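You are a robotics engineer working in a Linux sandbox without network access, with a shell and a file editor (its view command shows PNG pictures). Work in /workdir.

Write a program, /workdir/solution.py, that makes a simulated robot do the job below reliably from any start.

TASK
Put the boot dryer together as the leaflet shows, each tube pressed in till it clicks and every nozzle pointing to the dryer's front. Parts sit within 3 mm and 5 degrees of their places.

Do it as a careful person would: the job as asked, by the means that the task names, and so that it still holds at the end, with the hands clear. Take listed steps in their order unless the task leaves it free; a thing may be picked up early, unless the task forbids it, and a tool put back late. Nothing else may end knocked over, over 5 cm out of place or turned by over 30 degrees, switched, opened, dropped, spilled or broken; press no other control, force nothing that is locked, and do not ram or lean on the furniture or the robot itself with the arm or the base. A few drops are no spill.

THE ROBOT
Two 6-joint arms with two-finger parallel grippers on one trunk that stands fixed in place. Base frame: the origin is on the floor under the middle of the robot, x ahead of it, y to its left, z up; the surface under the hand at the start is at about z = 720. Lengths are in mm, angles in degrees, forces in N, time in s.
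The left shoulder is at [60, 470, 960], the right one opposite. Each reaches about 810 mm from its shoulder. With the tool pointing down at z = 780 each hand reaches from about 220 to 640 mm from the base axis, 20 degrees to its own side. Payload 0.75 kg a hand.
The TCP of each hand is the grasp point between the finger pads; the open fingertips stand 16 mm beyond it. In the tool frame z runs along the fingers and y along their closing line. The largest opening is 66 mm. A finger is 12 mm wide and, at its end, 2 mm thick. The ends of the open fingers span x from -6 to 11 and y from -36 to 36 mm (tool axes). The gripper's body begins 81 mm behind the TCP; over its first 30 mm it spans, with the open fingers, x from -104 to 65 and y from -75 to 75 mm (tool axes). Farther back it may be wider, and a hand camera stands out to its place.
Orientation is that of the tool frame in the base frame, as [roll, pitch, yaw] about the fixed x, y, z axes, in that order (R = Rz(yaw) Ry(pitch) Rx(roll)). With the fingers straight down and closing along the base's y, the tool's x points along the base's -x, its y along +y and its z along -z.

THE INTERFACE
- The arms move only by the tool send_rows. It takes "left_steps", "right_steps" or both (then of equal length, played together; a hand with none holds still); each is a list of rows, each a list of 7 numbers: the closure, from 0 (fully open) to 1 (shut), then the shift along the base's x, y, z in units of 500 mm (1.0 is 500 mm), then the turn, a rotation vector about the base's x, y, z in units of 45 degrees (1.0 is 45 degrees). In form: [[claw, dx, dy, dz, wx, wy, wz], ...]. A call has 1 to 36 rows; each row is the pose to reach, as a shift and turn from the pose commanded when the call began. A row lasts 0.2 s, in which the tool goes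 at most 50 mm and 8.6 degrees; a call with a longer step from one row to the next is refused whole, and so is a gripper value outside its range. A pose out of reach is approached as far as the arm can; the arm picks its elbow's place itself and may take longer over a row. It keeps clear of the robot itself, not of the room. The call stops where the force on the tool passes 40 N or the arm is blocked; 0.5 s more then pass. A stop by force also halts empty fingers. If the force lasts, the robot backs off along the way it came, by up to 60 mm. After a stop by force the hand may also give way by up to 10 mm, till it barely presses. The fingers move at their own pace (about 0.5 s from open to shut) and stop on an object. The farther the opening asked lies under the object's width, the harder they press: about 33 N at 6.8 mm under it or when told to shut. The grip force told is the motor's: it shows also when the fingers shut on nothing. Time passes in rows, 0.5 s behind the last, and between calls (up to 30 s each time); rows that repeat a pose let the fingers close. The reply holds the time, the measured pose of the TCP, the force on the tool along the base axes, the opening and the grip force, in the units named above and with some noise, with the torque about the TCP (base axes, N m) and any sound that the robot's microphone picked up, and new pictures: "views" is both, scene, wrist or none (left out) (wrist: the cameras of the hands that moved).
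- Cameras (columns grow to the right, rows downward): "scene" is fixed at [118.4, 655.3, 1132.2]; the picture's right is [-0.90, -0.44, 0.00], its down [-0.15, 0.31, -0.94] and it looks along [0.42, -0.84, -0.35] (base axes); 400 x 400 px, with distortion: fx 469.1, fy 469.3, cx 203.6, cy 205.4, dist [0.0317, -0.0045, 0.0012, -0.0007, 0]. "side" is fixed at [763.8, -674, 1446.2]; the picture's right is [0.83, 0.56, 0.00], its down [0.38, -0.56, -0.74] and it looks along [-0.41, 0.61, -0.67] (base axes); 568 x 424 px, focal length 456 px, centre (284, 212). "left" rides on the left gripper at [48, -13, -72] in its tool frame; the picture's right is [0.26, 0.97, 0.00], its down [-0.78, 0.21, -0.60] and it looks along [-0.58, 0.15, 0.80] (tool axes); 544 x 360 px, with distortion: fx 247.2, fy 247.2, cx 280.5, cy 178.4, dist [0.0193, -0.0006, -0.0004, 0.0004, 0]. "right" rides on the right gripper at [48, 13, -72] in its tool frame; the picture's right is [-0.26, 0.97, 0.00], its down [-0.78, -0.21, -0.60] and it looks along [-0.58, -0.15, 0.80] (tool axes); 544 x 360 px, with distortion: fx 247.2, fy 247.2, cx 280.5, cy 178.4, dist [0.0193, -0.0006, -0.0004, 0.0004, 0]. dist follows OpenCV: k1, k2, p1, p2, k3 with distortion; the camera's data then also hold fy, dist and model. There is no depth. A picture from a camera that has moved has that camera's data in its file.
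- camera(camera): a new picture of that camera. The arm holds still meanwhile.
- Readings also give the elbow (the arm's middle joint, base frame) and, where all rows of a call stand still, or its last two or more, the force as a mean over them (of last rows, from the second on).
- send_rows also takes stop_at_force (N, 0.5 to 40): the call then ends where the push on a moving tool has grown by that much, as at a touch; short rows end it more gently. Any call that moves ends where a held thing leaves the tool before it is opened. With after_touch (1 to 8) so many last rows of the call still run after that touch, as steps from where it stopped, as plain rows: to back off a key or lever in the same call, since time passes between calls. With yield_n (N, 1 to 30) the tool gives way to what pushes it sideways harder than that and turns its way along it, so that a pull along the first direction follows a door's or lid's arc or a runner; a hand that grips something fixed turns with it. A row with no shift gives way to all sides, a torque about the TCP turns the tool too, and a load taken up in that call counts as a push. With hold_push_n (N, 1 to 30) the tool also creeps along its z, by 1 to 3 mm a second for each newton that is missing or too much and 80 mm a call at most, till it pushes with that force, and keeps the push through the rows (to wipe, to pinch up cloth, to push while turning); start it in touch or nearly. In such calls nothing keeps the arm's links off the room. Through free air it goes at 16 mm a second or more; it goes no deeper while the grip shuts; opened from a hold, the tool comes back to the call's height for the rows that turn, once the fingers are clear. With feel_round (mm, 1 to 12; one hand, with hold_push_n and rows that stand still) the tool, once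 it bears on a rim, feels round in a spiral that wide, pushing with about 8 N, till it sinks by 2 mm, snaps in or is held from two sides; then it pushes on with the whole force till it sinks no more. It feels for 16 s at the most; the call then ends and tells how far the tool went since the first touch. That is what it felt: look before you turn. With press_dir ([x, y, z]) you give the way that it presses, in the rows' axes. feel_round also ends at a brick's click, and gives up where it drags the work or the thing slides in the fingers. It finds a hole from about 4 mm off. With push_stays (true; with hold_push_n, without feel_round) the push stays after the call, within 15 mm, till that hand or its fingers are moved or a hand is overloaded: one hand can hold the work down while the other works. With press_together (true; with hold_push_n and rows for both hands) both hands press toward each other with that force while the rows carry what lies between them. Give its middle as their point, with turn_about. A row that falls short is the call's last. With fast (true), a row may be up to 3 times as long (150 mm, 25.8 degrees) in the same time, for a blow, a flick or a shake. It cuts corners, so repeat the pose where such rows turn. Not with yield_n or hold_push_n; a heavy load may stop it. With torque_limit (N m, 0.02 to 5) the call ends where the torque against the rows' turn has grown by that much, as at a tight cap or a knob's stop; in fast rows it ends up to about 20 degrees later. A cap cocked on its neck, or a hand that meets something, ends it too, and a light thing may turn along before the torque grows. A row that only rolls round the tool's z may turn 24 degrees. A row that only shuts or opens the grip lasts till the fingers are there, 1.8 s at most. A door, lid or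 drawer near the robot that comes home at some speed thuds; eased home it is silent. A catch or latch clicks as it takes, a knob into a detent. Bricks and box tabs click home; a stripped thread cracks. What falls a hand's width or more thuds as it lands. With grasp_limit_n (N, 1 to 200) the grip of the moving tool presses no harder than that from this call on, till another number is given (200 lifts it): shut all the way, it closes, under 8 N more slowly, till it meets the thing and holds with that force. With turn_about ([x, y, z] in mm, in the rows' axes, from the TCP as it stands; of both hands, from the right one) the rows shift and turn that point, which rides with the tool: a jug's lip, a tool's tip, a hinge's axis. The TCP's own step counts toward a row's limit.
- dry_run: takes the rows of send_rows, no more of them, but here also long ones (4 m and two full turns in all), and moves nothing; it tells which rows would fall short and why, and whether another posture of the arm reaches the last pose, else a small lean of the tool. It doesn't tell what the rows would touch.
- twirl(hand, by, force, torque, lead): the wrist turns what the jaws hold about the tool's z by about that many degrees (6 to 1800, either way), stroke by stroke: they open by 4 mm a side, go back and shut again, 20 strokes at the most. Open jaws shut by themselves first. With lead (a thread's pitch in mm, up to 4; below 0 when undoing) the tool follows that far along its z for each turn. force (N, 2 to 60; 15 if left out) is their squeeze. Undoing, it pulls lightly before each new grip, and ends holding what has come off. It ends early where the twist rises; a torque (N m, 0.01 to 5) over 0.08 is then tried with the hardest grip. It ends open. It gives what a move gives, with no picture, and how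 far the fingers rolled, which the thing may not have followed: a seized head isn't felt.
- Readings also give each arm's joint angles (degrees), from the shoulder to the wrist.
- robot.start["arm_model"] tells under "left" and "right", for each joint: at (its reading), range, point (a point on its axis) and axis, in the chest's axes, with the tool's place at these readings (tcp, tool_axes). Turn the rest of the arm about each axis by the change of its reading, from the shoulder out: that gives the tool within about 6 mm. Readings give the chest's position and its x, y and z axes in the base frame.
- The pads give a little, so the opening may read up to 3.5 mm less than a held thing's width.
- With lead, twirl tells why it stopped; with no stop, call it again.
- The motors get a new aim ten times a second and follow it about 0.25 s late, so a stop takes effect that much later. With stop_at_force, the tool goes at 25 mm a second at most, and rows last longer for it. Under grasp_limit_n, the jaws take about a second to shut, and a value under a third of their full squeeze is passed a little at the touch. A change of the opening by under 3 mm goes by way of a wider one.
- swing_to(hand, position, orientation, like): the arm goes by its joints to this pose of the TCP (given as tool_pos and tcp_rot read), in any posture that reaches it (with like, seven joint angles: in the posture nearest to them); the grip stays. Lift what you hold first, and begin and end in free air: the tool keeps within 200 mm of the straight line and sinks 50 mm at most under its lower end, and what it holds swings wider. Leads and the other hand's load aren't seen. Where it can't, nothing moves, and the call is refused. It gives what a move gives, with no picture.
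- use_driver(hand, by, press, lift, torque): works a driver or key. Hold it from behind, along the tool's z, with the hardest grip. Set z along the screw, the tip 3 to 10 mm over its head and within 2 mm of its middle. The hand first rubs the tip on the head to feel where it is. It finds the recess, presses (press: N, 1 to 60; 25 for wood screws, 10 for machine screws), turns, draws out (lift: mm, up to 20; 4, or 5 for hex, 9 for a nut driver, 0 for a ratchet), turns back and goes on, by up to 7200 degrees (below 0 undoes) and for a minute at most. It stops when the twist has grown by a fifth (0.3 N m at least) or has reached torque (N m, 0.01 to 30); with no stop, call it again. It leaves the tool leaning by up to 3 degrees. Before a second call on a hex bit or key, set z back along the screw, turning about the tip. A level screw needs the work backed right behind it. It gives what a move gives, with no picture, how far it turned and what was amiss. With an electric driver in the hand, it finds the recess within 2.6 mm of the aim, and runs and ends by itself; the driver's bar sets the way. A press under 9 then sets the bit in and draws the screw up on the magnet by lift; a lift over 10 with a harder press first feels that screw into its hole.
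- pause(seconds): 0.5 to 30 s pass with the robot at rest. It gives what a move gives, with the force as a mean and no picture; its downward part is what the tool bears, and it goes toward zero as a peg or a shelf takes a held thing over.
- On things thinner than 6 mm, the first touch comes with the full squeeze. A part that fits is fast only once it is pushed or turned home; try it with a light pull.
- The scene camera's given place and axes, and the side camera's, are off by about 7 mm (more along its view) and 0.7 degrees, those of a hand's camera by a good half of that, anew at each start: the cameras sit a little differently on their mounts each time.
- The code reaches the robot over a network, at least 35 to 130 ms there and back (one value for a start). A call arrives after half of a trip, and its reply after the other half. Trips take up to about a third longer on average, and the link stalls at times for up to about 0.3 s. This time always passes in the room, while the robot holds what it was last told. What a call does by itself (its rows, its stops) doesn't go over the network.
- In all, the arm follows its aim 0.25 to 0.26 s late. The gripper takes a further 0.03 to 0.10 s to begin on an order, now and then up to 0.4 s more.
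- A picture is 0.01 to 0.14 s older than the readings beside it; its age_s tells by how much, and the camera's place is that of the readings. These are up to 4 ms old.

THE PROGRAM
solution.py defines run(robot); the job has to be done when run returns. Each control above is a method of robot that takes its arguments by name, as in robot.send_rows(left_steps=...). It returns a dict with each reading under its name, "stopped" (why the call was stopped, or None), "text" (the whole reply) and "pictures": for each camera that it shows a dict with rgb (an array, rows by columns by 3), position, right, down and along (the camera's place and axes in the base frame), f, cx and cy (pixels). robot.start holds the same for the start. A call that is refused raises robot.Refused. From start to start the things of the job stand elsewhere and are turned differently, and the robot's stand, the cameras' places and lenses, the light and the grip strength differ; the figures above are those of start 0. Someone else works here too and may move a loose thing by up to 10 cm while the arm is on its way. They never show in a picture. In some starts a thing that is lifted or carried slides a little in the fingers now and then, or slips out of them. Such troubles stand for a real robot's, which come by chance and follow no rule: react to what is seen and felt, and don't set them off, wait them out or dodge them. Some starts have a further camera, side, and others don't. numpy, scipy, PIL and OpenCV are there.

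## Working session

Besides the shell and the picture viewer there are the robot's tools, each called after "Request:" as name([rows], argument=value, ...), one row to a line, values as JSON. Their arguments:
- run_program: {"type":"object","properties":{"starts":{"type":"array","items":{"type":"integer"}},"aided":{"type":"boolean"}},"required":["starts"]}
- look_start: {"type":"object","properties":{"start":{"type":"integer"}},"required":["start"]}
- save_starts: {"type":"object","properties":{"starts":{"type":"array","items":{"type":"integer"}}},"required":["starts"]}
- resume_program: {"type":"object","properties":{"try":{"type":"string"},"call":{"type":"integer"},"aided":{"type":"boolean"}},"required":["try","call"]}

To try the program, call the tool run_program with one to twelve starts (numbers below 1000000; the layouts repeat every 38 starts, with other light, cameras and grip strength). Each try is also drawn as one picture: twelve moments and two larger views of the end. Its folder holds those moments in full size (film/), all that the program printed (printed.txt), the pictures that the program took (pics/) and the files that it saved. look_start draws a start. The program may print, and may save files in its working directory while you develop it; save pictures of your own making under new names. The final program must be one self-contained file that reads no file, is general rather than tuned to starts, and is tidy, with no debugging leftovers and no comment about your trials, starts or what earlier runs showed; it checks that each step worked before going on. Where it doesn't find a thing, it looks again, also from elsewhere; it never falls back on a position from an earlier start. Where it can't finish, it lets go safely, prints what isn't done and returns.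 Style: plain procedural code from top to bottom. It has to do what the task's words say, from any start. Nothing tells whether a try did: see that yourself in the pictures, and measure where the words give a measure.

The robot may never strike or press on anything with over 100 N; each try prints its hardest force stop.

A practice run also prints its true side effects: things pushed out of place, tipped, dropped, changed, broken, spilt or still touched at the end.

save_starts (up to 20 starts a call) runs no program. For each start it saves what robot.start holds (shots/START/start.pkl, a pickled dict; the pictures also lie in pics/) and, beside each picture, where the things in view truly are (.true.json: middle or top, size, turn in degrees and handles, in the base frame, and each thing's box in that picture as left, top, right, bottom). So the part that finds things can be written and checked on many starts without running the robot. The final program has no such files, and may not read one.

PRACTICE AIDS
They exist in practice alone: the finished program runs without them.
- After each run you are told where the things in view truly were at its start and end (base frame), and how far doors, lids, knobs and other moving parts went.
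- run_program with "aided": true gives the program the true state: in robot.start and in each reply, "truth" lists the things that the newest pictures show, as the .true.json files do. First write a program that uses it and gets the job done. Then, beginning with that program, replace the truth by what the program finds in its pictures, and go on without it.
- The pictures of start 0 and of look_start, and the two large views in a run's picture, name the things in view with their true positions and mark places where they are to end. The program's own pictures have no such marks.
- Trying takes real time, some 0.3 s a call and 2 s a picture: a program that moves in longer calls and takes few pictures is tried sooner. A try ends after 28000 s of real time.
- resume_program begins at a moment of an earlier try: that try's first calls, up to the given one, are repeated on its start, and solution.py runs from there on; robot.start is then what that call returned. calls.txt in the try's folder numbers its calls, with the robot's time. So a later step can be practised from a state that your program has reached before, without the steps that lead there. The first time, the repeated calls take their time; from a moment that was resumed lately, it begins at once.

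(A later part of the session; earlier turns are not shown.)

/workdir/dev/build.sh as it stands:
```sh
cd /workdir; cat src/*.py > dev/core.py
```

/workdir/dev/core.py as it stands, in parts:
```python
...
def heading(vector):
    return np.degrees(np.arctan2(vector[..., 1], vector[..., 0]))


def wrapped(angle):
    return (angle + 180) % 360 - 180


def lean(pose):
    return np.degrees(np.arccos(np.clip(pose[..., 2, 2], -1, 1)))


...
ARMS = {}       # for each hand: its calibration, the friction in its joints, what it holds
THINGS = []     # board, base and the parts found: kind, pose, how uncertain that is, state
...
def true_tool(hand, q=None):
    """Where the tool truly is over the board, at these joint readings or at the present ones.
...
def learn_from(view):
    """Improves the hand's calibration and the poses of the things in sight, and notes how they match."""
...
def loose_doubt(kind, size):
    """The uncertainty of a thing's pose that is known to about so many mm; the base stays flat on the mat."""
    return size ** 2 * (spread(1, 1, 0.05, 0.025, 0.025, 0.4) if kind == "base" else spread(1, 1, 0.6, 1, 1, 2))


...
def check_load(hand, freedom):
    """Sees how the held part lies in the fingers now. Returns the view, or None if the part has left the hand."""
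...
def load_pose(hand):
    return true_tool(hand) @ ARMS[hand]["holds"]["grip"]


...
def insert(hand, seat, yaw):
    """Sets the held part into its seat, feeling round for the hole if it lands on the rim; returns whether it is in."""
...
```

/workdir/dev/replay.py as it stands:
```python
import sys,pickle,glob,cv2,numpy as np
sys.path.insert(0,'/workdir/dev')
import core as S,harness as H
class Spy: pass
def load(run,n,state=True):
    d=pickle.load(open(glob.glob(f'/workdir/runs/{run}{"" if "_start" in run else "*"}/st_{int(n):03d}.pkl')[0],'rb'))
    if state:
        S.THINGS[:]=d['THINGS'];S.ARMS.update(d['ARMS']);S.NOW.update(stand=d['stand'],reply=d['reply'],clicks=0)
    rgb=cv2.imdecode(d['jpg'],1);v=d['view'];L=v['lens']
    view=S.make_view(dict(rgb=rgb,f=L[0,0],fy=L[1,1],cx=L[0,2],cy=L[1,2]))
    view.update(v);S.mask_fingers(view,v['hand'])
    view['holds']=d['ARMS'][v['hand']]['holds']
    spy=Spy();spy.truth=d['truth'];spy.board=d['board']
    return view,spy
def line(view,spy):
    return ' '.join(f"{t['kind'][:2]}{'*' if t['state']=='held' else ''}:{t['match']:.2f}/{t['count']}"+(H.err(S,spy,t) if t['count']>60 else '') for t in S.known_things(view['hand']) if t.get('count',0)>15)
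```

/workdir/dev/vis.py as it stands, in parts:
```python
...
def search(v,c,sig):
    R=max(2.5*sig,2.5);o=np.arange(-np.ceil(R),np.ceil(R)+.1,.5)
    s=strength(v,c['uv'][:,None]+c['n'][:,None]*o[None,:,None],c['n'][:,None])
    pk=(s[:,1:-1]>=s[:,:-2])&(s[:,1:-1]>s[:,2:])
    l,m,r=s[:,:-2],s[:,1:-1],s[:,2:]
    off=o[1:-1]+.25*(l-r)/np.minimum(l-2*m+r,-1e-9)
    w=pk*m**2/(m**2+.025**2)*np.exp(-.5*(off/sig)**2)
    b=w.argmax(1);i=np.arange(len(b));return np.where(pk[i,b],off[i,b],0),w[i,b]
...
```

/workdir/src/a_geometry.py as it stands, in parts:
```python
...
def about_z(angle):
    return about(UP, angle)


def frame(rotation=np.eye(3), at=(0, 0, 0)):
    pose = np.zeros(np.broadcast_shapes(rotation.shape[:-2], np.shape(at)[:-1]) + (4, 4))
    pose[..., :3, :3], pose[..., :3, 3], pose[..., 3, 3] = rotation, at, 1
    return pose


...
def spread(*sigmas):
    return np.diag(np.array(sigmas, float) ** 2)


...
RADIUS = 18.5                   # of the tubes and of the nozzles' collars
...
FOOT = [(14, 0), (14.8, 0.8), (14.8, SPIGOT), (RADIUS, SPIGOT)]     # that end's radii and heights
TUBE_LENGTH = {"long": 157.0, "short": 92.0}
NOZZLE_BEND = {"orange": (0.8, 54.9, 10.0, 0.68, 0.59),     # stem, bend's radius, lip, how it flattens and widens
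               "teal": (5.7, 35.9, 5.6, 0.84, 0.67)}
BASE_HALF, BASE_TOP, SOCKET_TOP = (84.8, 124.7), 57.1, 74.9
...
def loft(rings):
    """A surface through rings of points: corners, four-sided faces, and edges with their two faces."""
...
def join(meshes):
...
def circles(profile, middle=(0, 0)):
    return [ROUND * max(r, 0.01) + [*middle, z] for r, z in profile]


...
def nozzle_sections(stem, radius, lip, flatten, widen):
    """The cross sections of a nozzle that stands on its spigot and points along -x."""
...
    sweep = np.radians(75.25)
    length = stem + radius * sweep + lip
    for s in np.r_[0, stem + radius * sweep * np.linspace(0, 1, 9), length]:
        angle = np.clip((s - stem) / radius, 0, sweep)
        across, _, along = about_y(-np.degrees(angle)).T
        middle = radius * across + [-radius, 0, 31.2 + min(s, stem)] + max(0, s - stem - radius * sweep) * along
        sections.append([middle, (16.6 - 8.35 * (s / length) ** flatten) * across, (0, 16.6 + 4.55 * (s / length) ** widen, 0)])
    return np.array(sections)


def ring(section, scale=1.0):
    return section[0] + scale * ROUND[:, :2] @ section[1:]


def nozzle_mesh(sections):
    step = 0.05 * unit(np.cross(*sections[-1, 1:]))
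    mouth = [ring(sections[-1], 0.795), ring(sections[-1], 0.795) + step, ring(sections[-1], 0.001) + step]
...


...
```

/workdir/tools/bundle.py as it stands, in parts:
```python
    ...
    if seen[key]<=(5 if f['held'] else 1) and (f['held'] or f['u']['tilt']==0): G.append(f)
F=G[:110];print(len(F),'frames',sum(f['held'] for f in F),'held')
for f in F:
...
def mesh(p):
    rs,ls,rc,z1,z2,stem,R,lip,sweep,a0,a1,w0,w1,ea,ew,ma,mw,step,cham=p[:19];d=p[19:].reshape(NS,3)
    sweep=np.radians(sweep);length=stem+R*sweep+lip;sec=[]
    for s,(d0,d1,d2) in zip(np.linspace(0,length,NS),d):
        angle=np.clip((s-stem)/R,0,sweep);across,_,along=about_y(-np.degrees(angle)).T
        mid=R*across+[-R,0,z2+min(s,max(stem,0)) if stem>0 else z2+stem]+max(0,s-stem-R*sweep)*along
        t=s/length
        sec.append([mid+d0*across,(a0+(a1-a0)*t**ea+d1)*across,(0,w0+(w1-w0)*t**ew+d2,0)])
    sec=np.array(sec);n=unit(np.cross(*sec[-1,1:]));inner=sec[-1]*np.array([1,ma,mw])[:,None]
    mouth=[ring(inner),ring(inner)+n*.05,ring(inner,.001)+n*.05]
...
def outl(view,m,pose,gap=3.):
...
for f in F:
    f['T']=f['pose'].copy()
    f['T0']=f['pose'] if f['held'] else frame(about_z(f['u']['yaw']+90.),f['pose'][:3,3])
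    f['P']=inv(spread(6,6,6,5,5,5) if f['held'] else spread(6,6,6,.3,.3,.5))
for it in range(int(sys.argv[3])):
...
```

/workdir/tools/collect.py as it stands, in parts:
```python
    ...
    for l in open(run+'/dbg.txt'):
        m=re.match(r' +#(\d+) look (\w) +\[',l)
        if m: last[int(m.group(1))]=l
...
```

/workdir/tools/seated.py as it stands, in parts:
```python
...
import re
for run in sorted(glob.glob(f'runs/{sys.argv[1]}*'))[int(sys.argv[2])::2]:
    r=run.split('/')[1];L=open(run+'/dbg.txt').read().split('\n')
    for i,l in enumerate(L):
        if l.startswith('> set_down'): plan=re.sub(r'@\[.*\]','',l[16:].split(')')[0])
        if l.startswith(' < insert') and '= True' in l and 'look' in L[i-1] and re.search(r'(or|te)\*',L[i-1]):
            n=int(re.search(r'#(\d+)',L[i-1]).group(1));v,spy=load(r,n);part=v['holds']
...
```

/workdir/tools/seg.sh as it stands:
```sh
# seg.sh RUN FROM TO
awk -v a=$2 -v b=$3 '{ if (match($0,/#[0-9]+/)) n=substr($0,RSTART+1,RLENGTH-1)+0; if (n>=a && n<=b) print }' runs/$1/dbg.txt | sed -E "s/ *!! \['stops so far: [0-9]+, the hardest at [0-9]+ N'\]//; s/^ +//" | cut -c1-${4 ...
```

View /workdir/v/o.jpg

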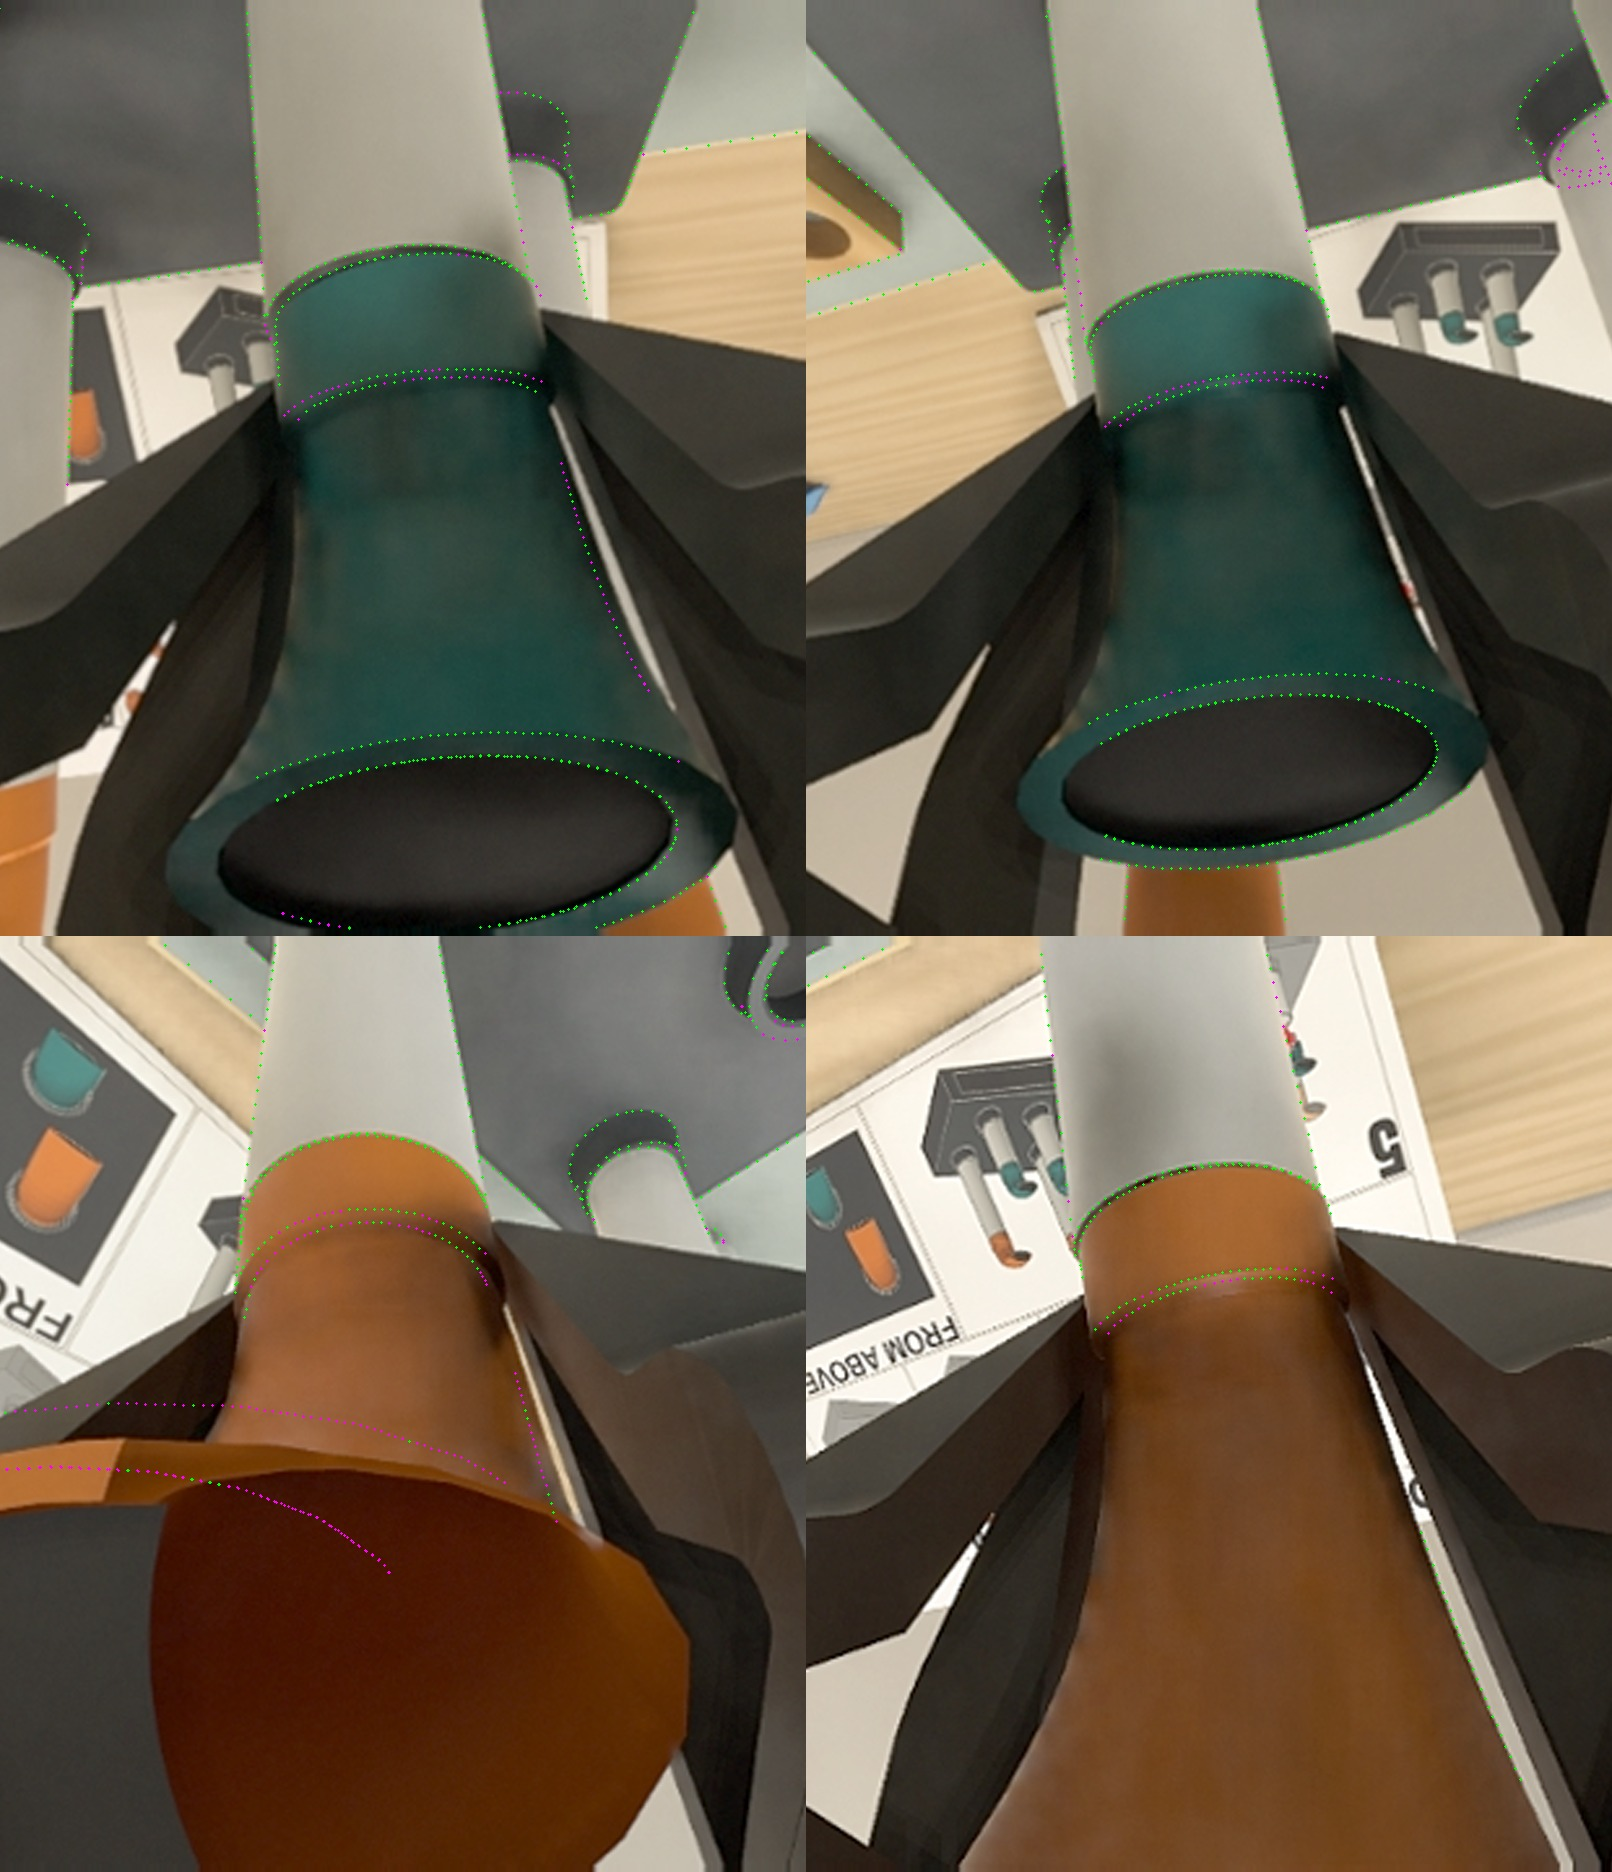

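```bash
cd /workdir; cat > tools/inhand.py <<'E'
# replays the looks of each carried nozzle; prints errors at the last hover look and after insertion
import sys;sys.path.insert(0,'/workdir/dev')
from replay import *
from core import *
import re,os
exec(os.environ.get('X',''))
for run in sorted(glob.glob(f'runs/{sys.argv[1]}*'))[int(sys.argv[2])::2]:
    r=run.split('/')[1];L=open(run+'/dbg.txt').read().split('\n');eps=[]
    for i,l in enumerate(L):
        if l.startswith('> grasp'): eps.append(dict(plan=re.sub(r'@\[.*\]','',l[13:].split(')')[0]),ns=[],hover=None))
        m=re.match(r' +#(\d+) look',l)
        if m and re.search(r'(or|te)\*',l) and int(m.group(1)) not in eps[-1]['ns'] and not eps[-1]['hover']: eps[-1]['ns'].append(int(m.group(1)))
        if l.startswith(' < hover') and '= True' in l and eps[-1]['ns']: eps[-1]['hover']=True
    for e in eps:
        if not e['hover'] or ('orange h38' in e['plan'] and 'rel0' in e['plan']) or (r[9:] in('7','9') and e['ns'][0]>230): continue
        part=None;row=[]
        for k,n in enumerate(e['ns']):
            v,spy=load(r,n);hand=v['hand'];held=v['holds']
            if part is None:
                v0,_=load(r,max(int(f[-7:-4]) for f in glob.glob(run+'/st_*') if int(f[-7:-4])<n));
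                t0=min([t for t in THINGS if t['kind']==held['kind']],key=lambda t:norm(t['pose']-held['pose']))
                for _ in range(2): t0['doubt']=loose_doubt(t0['kind'],1.5);learn_from(v0)
                v,spy=load(r,n);held=v['holds'];held.update(grip=inv(true_tool(hand))@t0['pose'],doubt=t0['doubt'],best=0)
            else: held.update({key:part[key] for key in('grip','doubt','best')})
            part=held;ARMS[hand]['claw']=1;S.look=lambda h:learn_from(v)
            check_load(hand,2 if k==0 else 1.5 if k<len(e['ns'])-2 else .5)
        p=load_pose(hand);u=min([u for u in spy.truth if part['kind'] in u['name']],key=lambda u:norm(u['centre']-spy.board-p[:3,3]-[0,0,45]))
        g=part['grip'];at=g[:3,3]+g[:3,2]*24
        print(r[9:],n,e['plan'],f"| {part['match']:.2f} {part['count']} yaw {wrapped(heading(p[:3,0])-u['yaw']-90):.1f} tilt {lean(p):.1f} {u['tilt']} y {at[1]:.1f} roll {np.degrees(g[1,2]):.1f}",flush=True)
E
cat > tools/ih.sh <<'E'
export OMP_NUM_THREADS=1
python tools/inhand.py 013 0 > v/a.txt & python tools/inhand.py 013 1 > v/b.txt; wait; cat v/a.txt v/b.txt | sort -k5,5 -k7,7 -k8,8 > v/ih.txt
awk '{n++;y=$13;s+=y;q+=y*y;t=$15-$16;tt+=t*t;m+=$10; if (y*y>6) bad++} END {printf "n %d match %.3f yaw %.2f rms %.2f bad %d tilt rms %.2f\n",n,m/n,s/n,sqrt(q/n),bad,sqrt(tt/n)}' v/ih.txt
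E
time sh tools/ih.sh; cat v/ih.txt
```

```text
n 52 match 0.784 yaw -0.57 rms 1.25 bad 4 tilt rms 0.67
36 200 4.1 right orange h30 t0 rel-170 | 0.75 178 yaw -0.9 tilt 1.0 1 y 0.2 roll 0.9
23 153 8.2 right orange h38 t10 rel180 | 0.62 197 yaw 0.3 tilt 0.8 1 y 0.0 roll 1.1
9 237 0.4 right orange h31 t50 rel100 | 0.54 250 yaw 0.5 tilt 3.4 3 y -0.7 roll -1.0
36 151 0.4 left orange h30 t60 rel-100 | 0.74 257 yaw 3.2 tilt 0.8 1 y 0.2 roll -0.0
1 192 1.3 right orange h36 t60 rel0 | 0.82 248 yaw 0.6 tilt 1.2 2 y -0.1 roll -0.3
23 193 1.1 right orange h36 t60 rel0 | 0.82 266 yaw -0.4 tilt 1.2 2 y -0.0 roll 0.3
29 188 1.1 right orange h36 t60 rel0 | 0.77 284 yaw 0.6 tilt 1.7 2 y -0.0 roll 1.2
4 232 1.3 right orange h36 t60 rel0 | 0.80 270 yaw 0.9 tilt 1.2 2 y 0.1 roll 0.7
23 113 2.3 right orange h32 t60 rel10 | 0.80 274 yaw -0.1 tilt 1.5 1 y -0.1 roll -1.6
9 114 5.8 right orange h32 t60 rel30 | 0.84 267 yaw -1.9 tilt 1.5 2 y -0.1 roll -4.1
14 128 3.8 right orange h32 t60 rel40 | 0.83 257 yaw -1.9 tilt 2.0 3 y -0.0 roll -3.0
1 116 4.7 right orange h32 t60 rel50 | 0.83 251 yaw -2.6 tilt 2.0 4 y -0.0 roll -3.0
17 108 6.1 right orange h32 t60 rel50 | 0.82 254 yaw -1.6 tilt 2.3 3 y 0.0 roll -2.1
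18 115 6.6 right orange h30 t60 rel50 | 0.80 278 yaw -1.2 tilt 0.4 1 y -0.1 roll 0.1
29 112 3.7 right orange h32 t60 rel50 | 0.83 267 yaw -2.4 tilt 1.0 2 y -0.1 roll -0.9
0 116 2.7 right orange h34 t60 rel60 | 0.78 251 yaw -2.2 tilt 0.4 2 y 0.0 roll 0.1
14 246 0.4 left orange h29 t70 rel0 | 0.78 304 yaw -0.8 tilt 0.4 1 y 0.0 roll 0.1
14 281 0.4 left orange h29 t70 rel0 | 0.77 297 yaw -0.8 tilt 0.5 1 y -0.1 roll -0.1
16 152 0.4 right orange h29 t70 rel0 | 0.79 287 yaw -0.2 tilt 0.6 0 y 0.0 roll -0.1
4 266 0.4 right orange h29 t70 rel0 | 0.74 293 yaw -0.1 tilt 1.4 1 y 0.1 roll 0.3
9 149 0.4 left orange h29 t70 rel0 | 0.78 256 yaw 0.2 tilt 1.2 1 y 0.0 roll -0.5
17 190 0.4 right orange h29 t70 rel20 | 0.77 253 yaw -1.7 tilt 0.8 2 y 0.0 roll 0.6
18 156 0.4 left orange h29 t70 rel30 | 0.78 258 yaw -1.6 tilt 0.5 1 y -0.0 roll 0.1
4 149 4.0 right orange h34 t70 rel30 | 0.77 280 yaw -0.5 tilt 2.1 1 y -0.0 roll -1.0
14 205 0.5 right orange h28 t80 rel20 | 0.70 256 yaw -0.5 tilt 3.6 5 y 0.4 roll 1.3
36 400 7.6 right teal h35 t20 rel180 | 0.74 231 yaw -0.0 tilt 0.2 0 y -0.1 roll -0.4
0 265 1.3 right teal h35 t40 rel0 | 0.84 394 yaw -0.5 tilt 1.7 2 y -0.2 roll 0.1
0 345 1.6 right teal h38 t40 rel0 | 0.83 382 yaw -0.8 tilt 1.7 2 y -0.3 roll 0.8
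1 367 1.6 right teal h38 t40 rel0 | 0.83 384 yaw -0.3 tilt 1.8 2 y -0.1 roll 0.1
14 396 6.7 right teal h38 t40 rel0 | 0.79 407 yaw -0.7 tilt 1.9 2 y -0.2 roll -0.4
14 478 1.5 right teal h38 t40 rel0 | 0.82 407 yaw -0.8 tilt 1.8 2 y -0.1 roll 0.2
16 308 1.4 right teal h38 t40 rel0 | 0.82 415 yaw -0.3 tilt 2.0 2 y 0.0 roll -0.9
16 348 2.2 right teal h35 t40 rel0 | 0.84 429 yaw -1.0 tilt 1.5 2 y -0.1 roll -0.2
16 385 0.9 right teal h35 t40 rel0 | 0.81 427 yaw -0.7 tilt 1.9 2 y -0.1 roll 0.6
23 313 1.1 right teal h35 t40 rel0 | 0.77 374 yaw -1.2 tilt 3.4 4 y -0.1 roll -0.6
23 391 1.4 right teal h38 t40 rel0 | 0.76 430 yaw 1.4 tilt 2.4 2 y 0.1 roll 0.5
29 347 1.5 right teal h38 t40 rel0 | 0.79 458 yaw -1.1 tilt 2.2 2 y -0.0 roll -0.1
36 316 1.9 right teal h35 t40 rel0 | 0.81 428 yaw -0.6 tilt 2.0 2 y -0.2 roll -0.3
36 474 1.5 right teal h35 t40 rel0 | 0.82 448 yaw -0.7 tilt 1.9 2 y -0.2 roll -0.0
36 511 1.5 right teal h35 t40 rel0 | 0.71 418 yaw -3.9 tilt 1.8 3 y -0.5 roll -1.5
36 549 1.6 right teal h35 t40 rel0 | 0.79 449 yaw -0.7 tilt 2.6 3 y -0.2 roll -0.1
36 587 1.6 right teal h35 t40 rel0 | 0.80 449 yaw -1.0 tilt 2.7 3 y -0.3 roll 0.2
4 423 1.5 right teal h38 t40 rel0 | 0.82 438 yaw 0.0 tilt 1.6 2 y -0.0 roll -0.0
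14 437 0.4 left teal h31 t50 rel0 | 0.81 379 yaw 0.3 tilt 0.6 1 y 0.1 roll -0.1
0 304 0.4 left teal h30 t60 rel0 | 0.84 371 yaw 0.5 tilt 1.2 1 y 0.2 roll 0.2
4 383 1.9 right teal h34 t60 rel0 | 0.85 501 yaw -0.0 tilt 1.4 2 y 0.0 roll -0.5
29 305 2.5 right teal h32 t60 rel10 | 0.82 495 yaw -0.1 tilt 1.7 2 y -0.0 roll -0.6
1 328 3.2 right teal h32 t60 rel20 | 0.73 391 yaw 0.1 tilt 2.0 1 y -0.2 roll -1.1
23 352 0.4 left teal h29 t70 rel-20 | 0.78 393 yaw 0.0 tilt 1.1 1 y 0.3 roll 0.7
36 356 0.4 left teal h29 t70 rel-30 | 0.75 411 yaw -0.0 tilt 1.1 1 y 0.2 roll -0.1
29 385 0.4 right teal h29 t70 rel10 | 0.78 501 yaw 0.0 tilt 0.8 1 y -0.1 roll -0.6
16 425 0.9 right teal h29 t70 rel80 | 0.74 261 yaw -2.5 tilt 0.5 1 y 0.3 roll -0.6
real	3m12.856s
user	4m41.950s
sys	0m6.183s
```

```bash
cd /workdir; python - <<'E'
s=open('/workdir/tools/bundle.py').read()
import re
s=re.sub(r"sig=np.r_.*","sig=np.r_[[.001]*5,3,3,3,3,1,1,1,1,.3,.3,.03,.03,.001,.011,np.full(3*NS,.3 if free else .001)]",s)
s=s.replace("""f['T0']=f['pose'] if f['held'] else""","""f['T0']=f['pose']@frame(about_z(wrapped(f['u']['yaw']+90.-heading(f['pose'][:3,0]))*(f['u']['tilt']<10))) if f['held'] else""").replace("spread(6,6,6,5,5,5)","spread(6,6,6,5,5,.25 if f['u']['tilt']<10 else 5)").replace(".3,.3,.5)",".3,.3,.25)")
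s=s.replace("    f['T']=f['pose'].copy()\n","").replace("    f['P']=inv","    f['T']=f['T0'].copy();f['P']=inv")
s=s.replace("F=G[:110]","F=[f for f in G if not(kind=='orange' and f['held'] and (f['camera']@f['pose'])[2,3]>88 and abs((f['camera']@f['pose'])[2,2])>.75)][:130]")
open('/workdir/tools/bundle.py','w').write(s)
E
rm v/shape_*; export OMP_NUM_THREADS=1; (python tools/bundle.py orange 0 10 > v/bo.txt 2>&1; python tools/bundle.py orange 1 6 >> v/bo.txt 2>&1) & python tools/bundle.py teal 0 10 | tail -2;  python tools/bundle.py teal 1 6 | tail -5; wait; sed -n '1p;11,12p;19,30p' v/bo.txt
```

```text
9 q 0.856 yaw 0.0/0.1 tilt -0.0/0.5 rs=14.80 ls=17.00 rc=18.50 z1=31.00 z2=31.20 stem=5.81 R=35.57 lip=5.73 sweep=75.27 a0=19.00 a1=8.20 w0=16.59 w1=21.17 ea=0.56 ew=0.67 ma=0.80 mw=0.80 step=0.80 c=1.43
box [-34.15 -21.05 0.00] [19.00 21.05 80.80] [53.15 42.11 80.80]
5 q 0.812 yaw -0.0/0.0 tilt -0.0/1.2 rs=14.80 ls=17.00 rc=18.50 z1=31.00 z2=31.20 stem=5.93 R=35.43 lip=6.17 sweep=75.37 a0=18.40 a1=8.42 w0=17.54 w1=21.27 ea=0.61 ew=0.96 ma=0.82 mw=0.80 step=0.80 c=1.48
[[-0.04 0.05 -0.15 -0.11 0.09 -0.03 -0.03 0.03 0.12 -0.02 -0.12 -0.16 0.04 0.13]
 [0.22 -0.08 -0.05 -0.04 0.02 0.01 -0.00 0.12 0.04 0.04 -0.01 -0.02 -0.05 -0.02]
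 [0.51 -0.33 -0.15 -0.05 0.00 0.02 0.01 -0.01 0.05 0.07 0.03 -0.02 -0.02 0.00]]
box [-34.54 -21.15 0.00] [18.58 21.15 81.23] [53.12 42.31 81.23]
130 frames 29 held
9 q 0.844 yaw -0.1/0.1 tilt 0.1/0.6 rs=14.80 ls=17.00 rc=18.50 z1=31.00 z2=31.20 stem=0.91 R=54.65 lip=10.64 sweep=74.93 a0=17.80 a1=8.23 w0=17.64 w1=21.20 ea=0.55 ew=0.92 ma=0.79 mw=0.80 step=0.80 c=1.43
box [-52.86 -21.09 0.00] [18.50 21.09 95.60] [71.36 42.17 95.60]
5 q 0.845 yaw 0.0/0.1 tilt 0.1/0.5 rs=14.80 ls=17.00 rc=18.50 z1=31.00 z2=31.20 stem=1.20 R=54.29 lip=10.59 sweep=75.30 a0=18.12 a1=8.36 w0=17.79 w1=21.18 ea=0.52 ew=0.95 ma=0.78 mw=0.80 step=0.80 c=1.43
[[-0.03 -0.01 0.32 0.45 0.04 -0.15 -0.13 0.01 -0.05 -0.18 -0.24 -0.06 0.19 0.23]
 [0.20 -0.11 -0.04 -0.09 0.01 0.02 0.06 0.12 0.08 0.02 -0.01 -0.10 0.07 -0.10]
 [0.41 -0.33 0.01 0.02 0.05 0.02 -0.02 -0.04 -0.04 -0.03 0.01 -0.01 -0.04 0.12]]
box [-52.80 -21.18 0.00] [18.50 21.18 95.82] [71.30 42.36 95.82]
```

```bash
cd /workdir; python - <<'E'
s=open('/workdir/tools/bundle.py').read()
s=s.replace("""return loft(circles([(0,0),(rs-step,0),(rs,step),(rs,ls),(rc,ls),(rc,z1)])+[ring(s) for s in sec]+mouth)""","""return join([loft(circles([(0,0),(rs-step,0),(rs,step),(rs,ls),(rc,ls),(rc,z1),(0,z1)])),loft([ring(s) for s in sec]+mouth)])""")
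open('/workdir/tools/bundle.py','w').write(s)
E
rm v/shape_*; export OMP_NUM_THREADS=1; (python tools/bundle.py orange 0 10 > v/bo.txt 2>&1) & python tools/bundle.py teal 0 10 | tail -2;  wait; tail -2 v/bo.txt
```

```text
9 q 0.873 yaw -0.0/0.0 tilt -0.0/0.5 rs=14.80 ls=17.00 rc=18.50 z1=31.00 z2=31.20 stem=5.63 R=35.72 lip=5.57 sweep=75.25 a0=17.51 a1=8.20 w0=16.72 w1=21.16 ea=0.72 ew=0.72 ma=0.80 mw=0.80 step=0.80 c=1.42
box [-34.10 -21.04 0.00] [18.50 21.04 80.72] [52.60 42.09 80.72]
9 q 0.855 yaw -0.1/0.1 tilt 0.3/0.6 rs=14.80 ls=17.00 rc=18.50 z1=31.00 z2=31.20 stem=0.76 R=54.67 lip=10.51 sweep=74.94 a0=17.33 a1=8.21 w0=17.50 w1=21.15 ea=0.60 ew=0.87 ma=0.79 mw=0.80 step=0.80 c=1.42
box [-52.76 -21.03 0.00] [18.50 21.03 95.42] [71.26 42.06 95.42]
```

```bash
cd /workdir; python - <<'E'
s=open('/workdir/tools/bundle.py').read()
import re
s=re.sub(r"p0=np.r_.*","p0=np.r_[14.8,17,18.5,31,31.1,st,R,lip,75.1,17.3,8.2,17.3,21.15,.7,.8,.797,.797,.8,1.4,np.zeros(3*NS)]",s)
s=re.sub(r"sig=np.r_.*","sig=np.r_[[.001]*5,3,3,3,[.001]*5,.3,.3,.001,.001,.001,.011,np.full(3*NS,.001)]",s)
open('/workdir/tools/bundle.py','w').write(s)
E
rm v/shape_*; export OMP_NUM_THREADS=1; (python tools/bundle.py orange 0 7 > v/bo.txt 2>&1) & python tools/bundle.py teal 0 7 | tail -2;  wait; tail -2 v/bo.txt
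```

```text
6 q 0.871 yaw -0.0/0.1 tilt -0.0/0.5 rs=14.80 ls=17.00 rc=18.50 z1=31.00 z2=31.10 stem=5.55 R=35.85 lip=5.59 sweep=75.10 a0=17.30 a1=8.20 w0=17.30 w1=21.15 ea=0.75 ew=0.92 ma=0.80 mw=0.80 step=0.80 c=1.41
box [-34.14 -21.03 0.00] [18.50 21.03 80.66] [52.64 42.07 80.66]
6 q 0.852 yaw -0.1/0.1 tilt 0.3/0.6 rs=14.80 ls=17.00 rc=18.50 z1=31.00 z2=31.10 stem=0.85 R=54.72 lip=10.31 sweep=75.10 a0=17.30 a1=8.20 w0=17.30 w1=21.15 ea=0.60 ew=0.79 ma=0.80 mw=0.80 step=0.80 c=1.42
box [-52.72 -21.03 0.00] [18.50 21.03 95.41] [71.22 42.07 95.41]
```

```bash
cd /workdir; python - <<'E'
p='src/a_geometry.py';s=open(p).read()
s=s.replace('(0.8, 54.9, 10.0, 0.68, 0.59)','(0.85, 54.7, 10.3, 0.6, 0.79)').replace('(5.7, 35.9, 5.6, 0.84, 0.67)','(5.55, 35.85, 5.6, 0.75, 0.92)').replace('np.radians(75.25)','np.radians(75.1)').replace('31.2 + min','31.1 + min')
s=s.replace('(16.6 - 8.35 *','(17.3 - 9.1 *').replace('16.6 + 4.55 *','17.3 + 3.85 *').replace('0.795','0.8')
s=s.replace('''    return loft(circles([(0, 0), *FOOT, (RADIUS, 31)]) + [ring(section) for section in sections[2:]] + mouth)''','''    return join([loft(circles([(0, 0), *FOOT, (RADIUS, 31), (0, 31)])), loft([ring(section) for section in sections[2:]] + mouth)])''')
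open(p,'w').write(s)
E
sed -n '/^def nozzle_sections/,/^def finger_rings/p' src/a_geometry.py; sh dev/build.sh; sh tools/ih.sh; awk '{print $1,$2,$5,$6,$7,$8,$10,$13,$15,$16,$20}' v/ih.txt | column -c 200
```

```text
def nozzle_sections(stem, radius, lip, flatten, widen):
    """The cross sections of a nozzle that stands on its spigot and points along -x."""
    sections = round_sections([(14.8, 3), (RADIUS, 23)])
    sweep = np.radians(75.1)
    length = stem + radius * sweep + lip
    for s in np.r_[0, stem + radius * sweep * np.linspace(0, 1, 9), length]:
        angle = np.clip((s - stem) / radius, 0, sweep)
        across, _, along = about_y(-np.degrees(angle)).T
        middle = radius * across + [-radius, 0, 31.1 + min(s, stem)] + max(0, s - stem - radius * sweep) * along
        sections.append([middle, (17.3 - 9.1 * (s / length) ** flatten) * across, (0, 17.3 + 3.85 * (s / length) ** widen, 0)])
    return np.array(sections)


def ring(section, scale=1.0):
    return section[0] + scale * ROUND[:, :2] @ section[1:]


def nozzle_mesh(sections):
    step = 0.05 * unit(np.cross(*sections[-1, 1:]))
    mouth = [ring(sections[-1], 0.8), ring(sections[-1], 0.8) + step, ring(sections[-1], 0.001) + step]
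    return join([loft(circles([(0, 0), *FOOT, (RADIUS, 31), (0, 31)])), loft([ring(section) for section in sections[2:]] + mouth)])


def finger_rings(opening, back):
n 52 match 0.809 yaw -0.13 rms 0.84 bad 1 tilt rms 0.63bash: column: command not found
```

```bash
cd /workdir; cat tools/plan_test.py; cat tools/grips.py; sh tools/seg.sh 013_start18 172 216 220
```

```text
import sys,time;sys.path.insert(0,'/workdir/dev')
import core as S
from core import *
np.set_printoptions(suppress=True,precision=1,linewidth=200)
LAY={(370,-130):36,(370,-80):22,(370,-30):24,(370,20):5,(370,70):17,(420,-80):2,(420,-30):3,(420,20):11,(420,70):14,(470,-130):16,(470,-80):0,(470,-30):7,(470,20):4,(470,70):1,(520,-80):23,(520,-30):6,(520,20):29,(520,70):18}
def setup(b):
    NOW['stand']=frame(at=(-b[0],-b[1],-731.5));THINGS.clear()
    for h in SIDE: ARMS[h]=dict(error=np.zeros(18),holds=None)
    def add(k,x,y,z=0,a=0): THINGS.append(dict(kind=k,pose=frame(about_z(a),(x,y,z)),state='loose',failures=0))
    add('board',0,0);add('base',0,0)
    for a in [('long',-60,215),('long',55,320),('short',55,215),('short',-60,320),('orange',55,-215,2.5,35),('orange',-60,-320,2.5,60),('teal',55,-320,2.5,-50),('teal',-60,-215,2.5,-25)]: add(*a)
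PAD=np.array([3,0,6.])
def desc(h,T):
    q=true_posture(h,T);return f"az{heading(-T[:3,0]+T[:3,2]):4.0f} q{q[2]:4.0f},{q[4]:4.0f} c{clearance(h,q[None],room_solids(part))[0]:3.0f}"
def run(b):
  global part
  setup(b);print(b,LAY.get(b));t0=time.time()
  for kind,on in (('long',None),('orange','long'),('short',None),('teal','short')):
    goals=[socket_seat(a) for a in SOCKETS[kind][::-1]] if on is None else [tube_seat(t) for t in sorted([t for t in THINGS if t['kind']==on],key=lambda t:-t['pose'][1,3])]
    for g in goals:
        for leg in range(4):
            p=min([plan_move(t,g) for t in THINGS if t['kind']==kind and t['state']=='loose'],key=lambda p:p['cost']);part=p['part']
            if not np.isfinite(p['cost']): print('   ',kind,'INFEASIBLE');break
            h=p['hand'];T=part['pose']@p['tool'];d1=desc(h,T);frm=part['pose'][:2,3].copy();part['grip']=inv(p['tool']);part['state']='held'
            seat,yaw=choose_seat(h,p);part['pose']=seat_pose(seat)@frame(about_z(yaw));part['state']='loose'
            print(f"    {kind:6s} {p['cost']:4.1f} {h[0]} h{place(p['tool'],PAD)[2]:4.0f} t{180-lean(p['tool']):3.0f} rel{heading(-p['tool'][:3,0]+p['tool'][:3,2]):4.0f} | {frm} {d1} -> {part['pose'][:3,3]} yaw {yaw} {desc(h,part['pose']@p['tool'])}")
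            if seat is g and (on is None or yaw==0): part['state']='fast' if on is None else 'done';part['pose']=seat_pose(g);break
  print('  time',time.time()-t0)
if __name__=='__main__':
    print({k:v[0].shape for k,v in GRIPS.items()})
    for b in LAY:
        if len(sys.argv)<2 or str(LAY[b]) in sys.argv[1:]: run(b)
import sys;sys.path.insert(0,'/workdir/dev')
from exp import *
def dense(m,n=4):
    f=m['points'][m['faces']];s=np.linspace(0,1,n,endpoint=False)[:,None,None]
    return (f[:,0]*(1-s)+f[:,3]*s).reshape(-1,3)
for kind in ('orange','teal'):
  P=dense(MESH[kind]);P=P[P[:,2]>31]
  for hgt in (24,28):
    print(kind,hgt,'rows tilt, cols rel azimuth (0 = from front): gap to finger / min z of points in the palm zone')
    print('    ',*[f'{a:9d}' for a in range(0,181,15)])
    for tilt in (0,15,30,40,50,60,70,80):
        row=[]
        for az in range(0,181,15):
            p=place(inv(at((0,0,hgt),az,tilt)),P);z=p[:,2]
            lo=np.interp(z,[-72,-50,-40,16],[-22,-24,-21.6,-1.9]);hi=np.interp(z,[-72,-50,-40,16],[22,24,19,7.8]);face=18+np.interp(z,[-72,-40,16],[6.5,4.6,0])
            d=np.max([lo-p[:,0],p[:,0]-hi,face-np.abs(p[:,1]),z-16],axis=0)
            k=(p[:,0]>-32)&(p[:,0]<66)
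            row.append(f'{d[z<-8].min() if (z<-8).any() else 99:5.1f}/{-z[k].min():3.0f}')
        print(f'{tilt:4d}',*row)
#172 look l  [-0.3 -0.0 0.0 -0.0 0.0 -0.0] or*:0.91/159(-2,-2,-2 y-1.4) lo:0.82/59
< insert left seat[41.7 74.3 197.9] 0 = True [-0.8 -1.3 -0.2] 
> let_go left cpu 97
#173 mv l 311.2 3 [556.9 138.4 957.6] F [-2.6 1.7 1.5] w 65.9 q [ 52  46  62 -72  76 108]  
#174 mv l 313.3 7 [506.8 105.0 980.1] F [1.7 -0.4 -5.4] w 65.9 q [ 58  44  62 -71  83 108]  
#175 look l  [-0.1 -0.1 -0.1 0.0 0.0 0.0] or:0.87/269(1,-1,-1 y-0.1 t2/0) lo:0.74/59
< sits_right orange@[41.3 73.8 197.5] seat[42.0 74.4 197.9] 2.50 = True  (array([-0.7, -0.6, -0.4]), np.float64(0.9), np.float64(1.9))
< fill seat[42.1 74.4 197.8] orange = orange@[41.3 73.8 197.5]  
> fill seat[42.7 -75.7 197.9] orange cpu 97
> grasp plan(10.5 right orange@[54.5 -214.5 2.7] h38 t20 rel0) cpu 100
#176 mv l 327.3 26 [279.8 469.6 1142.5] F [5.0 -1.7 5.2] w 65.9 q [  0 -34 106   0  93   2]  
#177 mv r 331.7 19 [564.2 -156.1 1027.5] F [-7.6 -3.9 -1.5] w 65.9 q [31 23 72  4 48 -9]  
#178 look r UNSURE [0.0 0.0 0.0 0.0 0.0 0.0] lo:0.06/81(0,-151,-1) lo:0.75/24
#179 mv r 334.5 8 [554.8 -160.7 837.8] F [0.6 0.8 3.5] w 65.9 q [31 41 73  4 46 -9]  
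#180 look r  [-0.1 -0.3 0.5 0.1 -0.2 0.0] bo:0.73/144 or:0.82/286(-0,-1,0 y-0.0) te:0.80/251(-0,0,0 y0.2)
#181 mv r 336.6 5 [563.8 -155.2 800.2] F [-11.8 -6.7 1.7] w 65.9 q [31 47 68  3 46 -9]  
#182 mv r 337.6 2 [566.3 -152.7 802.8] F [-12.4 -7.6 2.5] w 65.9 q [31 48 68  4 46 -8]  
#183 look r  [-0.7 -0.1 0.6 0.1 -0.1 0.1] bo:0.72/182 or:0.74/408(-0,-1,0 y-0.3) te:0.69/162(-0,0,0 y0.0)
#184 mv r 339.6 4 [574.2 -148.0 771.5] F [-9.8 -7.1 3.3] w 65.9 q [31 53 64  4 45 -9]  
#185 look r  [-0.4 0.1 0.2 0.0 0.2 0.1] bo:0.70/250 or:0.68/465(350,17,0 y-0.4)
#186 mv r 341.9 3 [574.8 -147.7 771.5] F [-6.4 -3.7 2.7] w 35.9 q [31 53 64  4 45 -9]  
#187 look r  [-0.1 0.1 0.3 -0.1 0.1 0.0] bo:0.70/223 or*:0.80/304(351,17,0 y-0.5)
#188 mv r 345.5 9 [575.6 -146.3 808.4] F [2.6 1.6 -6.0] w 35.9 q [31 50 62  3 50 -8]  
#189 look r  [-0.2 0.1 0.1 -0.1 0.0 -0.0] bo:0.83/190 or*:0.74/334(0,-0,0 y-0.3) te:0.67/91(0,0,0 y-1.0)
> set_down plan(10.5 right orange@[54.9 -215.1 2.6] h38 t20 rel0) cpu 109
< choose_seat right plan(10.5 right orange@[54.9 -215.1 2.6] h38 t20 rel0) = [seat[-60.0 -320.0 2.5] 90]  
< choose_seat right plan(10.5 right orange@[54.9 -215.1 2.6] h38 t20 rel0) = [seat[-60.0 -320.0 2.5] 90]  
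#190 mv r 353.6 14 [482.9 -243.1 930.1] F [11.3 5.2 -2.4] w 35.1 q [ 19  18  96  28  53 -90]  
#191 look r UNSURE [0.0 0.0 0.0 0.0 0.0 0.0] bo:0.37/176 te:0.75/103(0,-0,0 y1.3 t1/0) or*:0.07/329(-4,8,35 y3.5 t11/68) te:0.13/88(0,0,0 y-1.0)
#192 mv r 356.1 5 [459.6 -251.7 826.1] F [2.2 0.1 3.7] w 35.1 q [ 20  28  99  27  50 -90]  
#193 look r  [0.7 0.2 0.1 -0.3 -0.1 -0.1] bo:0.49/220 sh:0.67/23 lo:0.96/17 or*:0.24/345(2,12,35 y4.1 t0/63) te:0.78/126(0,-0,0 y-1.0)
#193 look r  [0.4 0.0 0.1 -0.2 -0.1 -0.1] bo:0.51/220 ba:0.67/163(-0,-0,-0 y-0.0) lo:0.13/43 sh:0.71/30 lo:0.83/34 or*:0.28/326(2,12,36 y4.1 t0/63) te:0.78/152(0,-0,0 y-1.0)
#193 look r  [0.3 -0.0 0.1 -0.2 -0.1 -0.1] bo:0.51/220 ba:0.68/166(-0,-0,-0 y-0.0) lo:0.14/44 sh:0.71/30 lo:0.83/34 or*:0.28/326(2,12,36 y4.0 t0/63) te:0.79/152(0,-0,0 y-1.0)
#193 look r  [0.2 -0.1 0.1 -0.1 -0.1 -0.0] bo:0.53/218 ba:0.69/177(-0,-0,-0 y-0.0) lo:0.12/44 sh:0.71/30 te:0.71/48 lo:0.85/34 or*:0.08/437(2,12,36 y4.0 t0/63) te:0.79/153(0,-0,0 y-1.0)
#194 mv r 362.8 3 [460.0 -252.3 810.8] F [-0.7 -0.3 3.5] w 35.1 q [ 20  30 100  27  48 -91]  
#195 look r  [0.3 -0.1 0.1 -0.1 -0.0 0.0] bo:0.48/229 ba:0.63/119(-0,-0,-0 y-0.0) lo:0.07/23 sh:0.86/29 lo:0.78/28 or*:0.23/371(3,13,35 y3.9 t0/62) te:0.74/122(0,-0,0 y-1.0)
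#195 look r  [0.3 -0.0 0.1 -0.1 -0.0 0.0] bo:0.48/229 ba:0.63/118(0,-0,-0 y-0.1) lo:0.06/23 sh:0.87/29 lo:0.78/28 or*:0.23/373(3,13,36 y3.9 t0/62) te:0.74/122(0,-0,0 y-1.0)
#195 look r  [0.2 -0.0 0.1 -0.1 -0.0 0.0] bo:0.49/230 ba:0.64/117(0,-0,-0 y-0.1) lo:0.06/23 sh:0.88/29 lo:0.78/28 or*:0.23/373(3,13,36 y3.9 t0/62) te:0.74/122(0,-0,0 y-1.0)
#195 look r  [0.2 -0.0 0.1 -0.1 -0.0 0.0] bo:0.49/234 ba:0.66/181(0,-0,-0 y-0.1) lo:0.06/27 sh:0.89/29 te:0.69/88(0,0,0 y1.3) lo:0.78/28 or*:0.10/420(3,13,36 y3.9 t0/62) te:0.74/127(0,-0,0 y-1.0)
#196 mv r 369.2 2 [460.9 -251.4 805.2] F [-1.1 -0.8 3.3] w 35.1 q [ 20  31 100  27  47 -91]  
#197 mv r 370.2 2 [461.2 -250.3 801.2] F [0.8 -0.1 4.3] w 35.1 q [ 20  31 100  28  47 -93]  
#198 look r  [0.0 -0.1 0.1 -0.1 -0.0 -0.1] bo:0.51/229 ba:0.63/84(0,-0,-0 y-0.1) lo:0.08/17 sh:0.86/27 lo:0.77/23 or*:0.16/436(2,12,36 y3.3 t0/63) te:0.75/114(0,-0,0 y-1.0)
#198 look r  [-0.0 -0.1 0.1 -0.1 -0.0 -0.0] bo:0.44/188 ba:0.67/177(0,-0,-0 y-0.1) lo:0.10/24 sh:0.88/27 te:0.80/58 lo:0.79/26 or*:0.13/291(2,12,36 y3.2 t0/63)
#198 look r  [-0.0 -0.1 0.1 -0.1 -0.0 -0.0] bo:0.45/187 ba:0.67/177(0,-0,-0 y-0.1) lo:0.11/24 sh:0.89/27 te:0.81/60 lo:0.79/26 or*:0.13/291(2,12,36 y3.2 t0/63)
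#198 look r  [0.0 -0.0 0.1 -0.0 -0.0 -0.0] bo:0.52/233 ba:0.67/177(0,-0,-0 y-0.1) lo:0.11/24 sh:0.88/27 te:0.86/39 lo:0.78/25 or*:0.29/289(2,12,36 y3.2 t0/63) te:0.73/124(0,-0,0 y-1.0)
< hover right seat[-60.0 -320.0 2.5] 90 = True [0.1 1.0 27.8] 
#199 mv r 376.5 2 [461.5 -251.6 798.9] F [1.0 0.8 2.9] w 35.1 q [ 20  32 100  28  46 -93]  
#200 mv r 377.5 2 [461.2 -251.9 795.4] F [-9.9 -3.7 5.1] w 35.1 q [ 20  32 100  28  46 -92]  
#201 mv r 378.5 2 [461.3 -253.1 794.6] F [-0.5 -3.1 8.7] w 35.1 q [ 20  32 100  28  46 -93]  
#202 mv r 379.6 2 [461.9 -257.0 790.1] F [-7.7 -7.9 9.4] w 35.1 q [ 19  33 100  28  46 -93]  
#203 mv r 380.6 2 [463.3 -256.8 789.1] F [-8.5 -11.1 16.8] w 35.1 q [ 19  33 100  28  45 -94]  
#204 mv r 381.6 2 [463.1 -256.4 788.2] F [-13.5 -15.6 21.0] w 35.2 q [ 19  33 100  28  45 -94]  
#205 mv r 382.6 2 [462.8 -253.5 784.6] F [-11.6 -15.4 20.4] w 35.3 q [ 20  33 100  29  44 -94]  
#206 mv r 383.6 2 [462.4 -253.0 783.3] F [-14.8 -15.2 22.1] w 35.3 q [ 20  34 100  29  44 -93]  
#207 mv r 384.7 2 [462.4 -251.1 780.3] F [-12.6 -14.7 22.2] w 35.3 q [ 20  34 100  29  44 -93]  
#208 mv r 385.7 2 [462.2 -249.8 778.6] F [-10.0 -13.9 24.5] w 35.2 q [ 20  34 100  30  44 -94]  
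#209 mv r 386.7 2 [462.2 -249.2 777.0] F [-10.1 -13.7 25.9] w 35.3 q [ 20  34 100  30  43 -94]  
#210 mv r 387.8 2 [462.4 -247.6 774.5] F [-10.8 -13.1 26.3] w 35.2 q [ 20  35 100  30  43 -94]  
#211 mv r 388.8 2 [462.3 -246.5 771.6] F [-12.1 -13.0 26.2] w 35.3 q [ 20  35 100  31  42 -94]  
#212 mv r 389.8 2 [462.9 -245.5 770.2] F [-13.4 -13.0 26.0] w 33.9 q [ 21  36 100  31  42 -95]  
#213 mv r 391.0 2 [462.8 -245.5 770.3] F [-3.2 -1.6 3.7] w 33.9 q [ 21  36 100  31  42 -95]  !! ['stops so far: 1, the hardest at 40 N', 'stopped in row 2 (right hand): the force on the tool passed its limit at 40 N (the
!! FAILED go_straight right [-58.4 -316.7 34.3]y-90t160
#214 mv r 391.8 1 [462.6 -245.8 770.4] F [2.3 1.8 -3.8] w 33.9 q [ 21  35 100  31  42 -95]
< lower right seat[-60.0 -320.0 2.5] 90 = None [1.7 5.7 -2.9] 
#215 look r  [-0.2 0.2 0.3 0.0 -0.0 -0.0] bo:0.45/226 ba:0.73/154(0,-0,-0 y-0.1) sh:0.83/21 te:0.81/89(1,-1,0 y1.3) or*:0.12/140(3,20,21 y3.3 t1/77) te:0.74/61(0,-0,0 y-1.0)
#215 look r  [-0.2 0.1 0.3 0.1 -0.0 -0.0] bo:0.44/219 ba:0.75/110(0,-0,-0 y-0.1) sh:0.83/21 or*:0.22/286(3,20,21 y3.3 t1/77) te:0.74/61(0,-0,0 y-1.0)
#215 look r  [-0.2 0.1 0.2 0.0 -0.0 -0.0] bo:0.44/219 ba:0.75/110(-0,-0,-0 y-0.1) sh:0.83/21 or*:0.22/286(3,20,21 y3.3 t1/77) te:0.74/61(0,-0,0 y-1.0)
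#215 look r  [-0.2 0.1 0.3 0.0 -0.0 -0.0] bo:0.41/208 ba:0.74/155(-0,0,-0 y-0.1) sh:0.83/21 te:0.76/109(1,-1,0 y1.3) or*:0.20/225(3,20,21 y3.3 t1/77) te:0.73/44
< insert right seat[-60.0 -320.0 2.5] 90 = True [1.6 5.7 -2.8] 
> let_go right cpu 135
#216 mv r 398.1 3 [462.7 -245.3 770.9] F [6.1 3.2 -3.5] w 65.8 q [ 21  35 100  31  42 -95]
```

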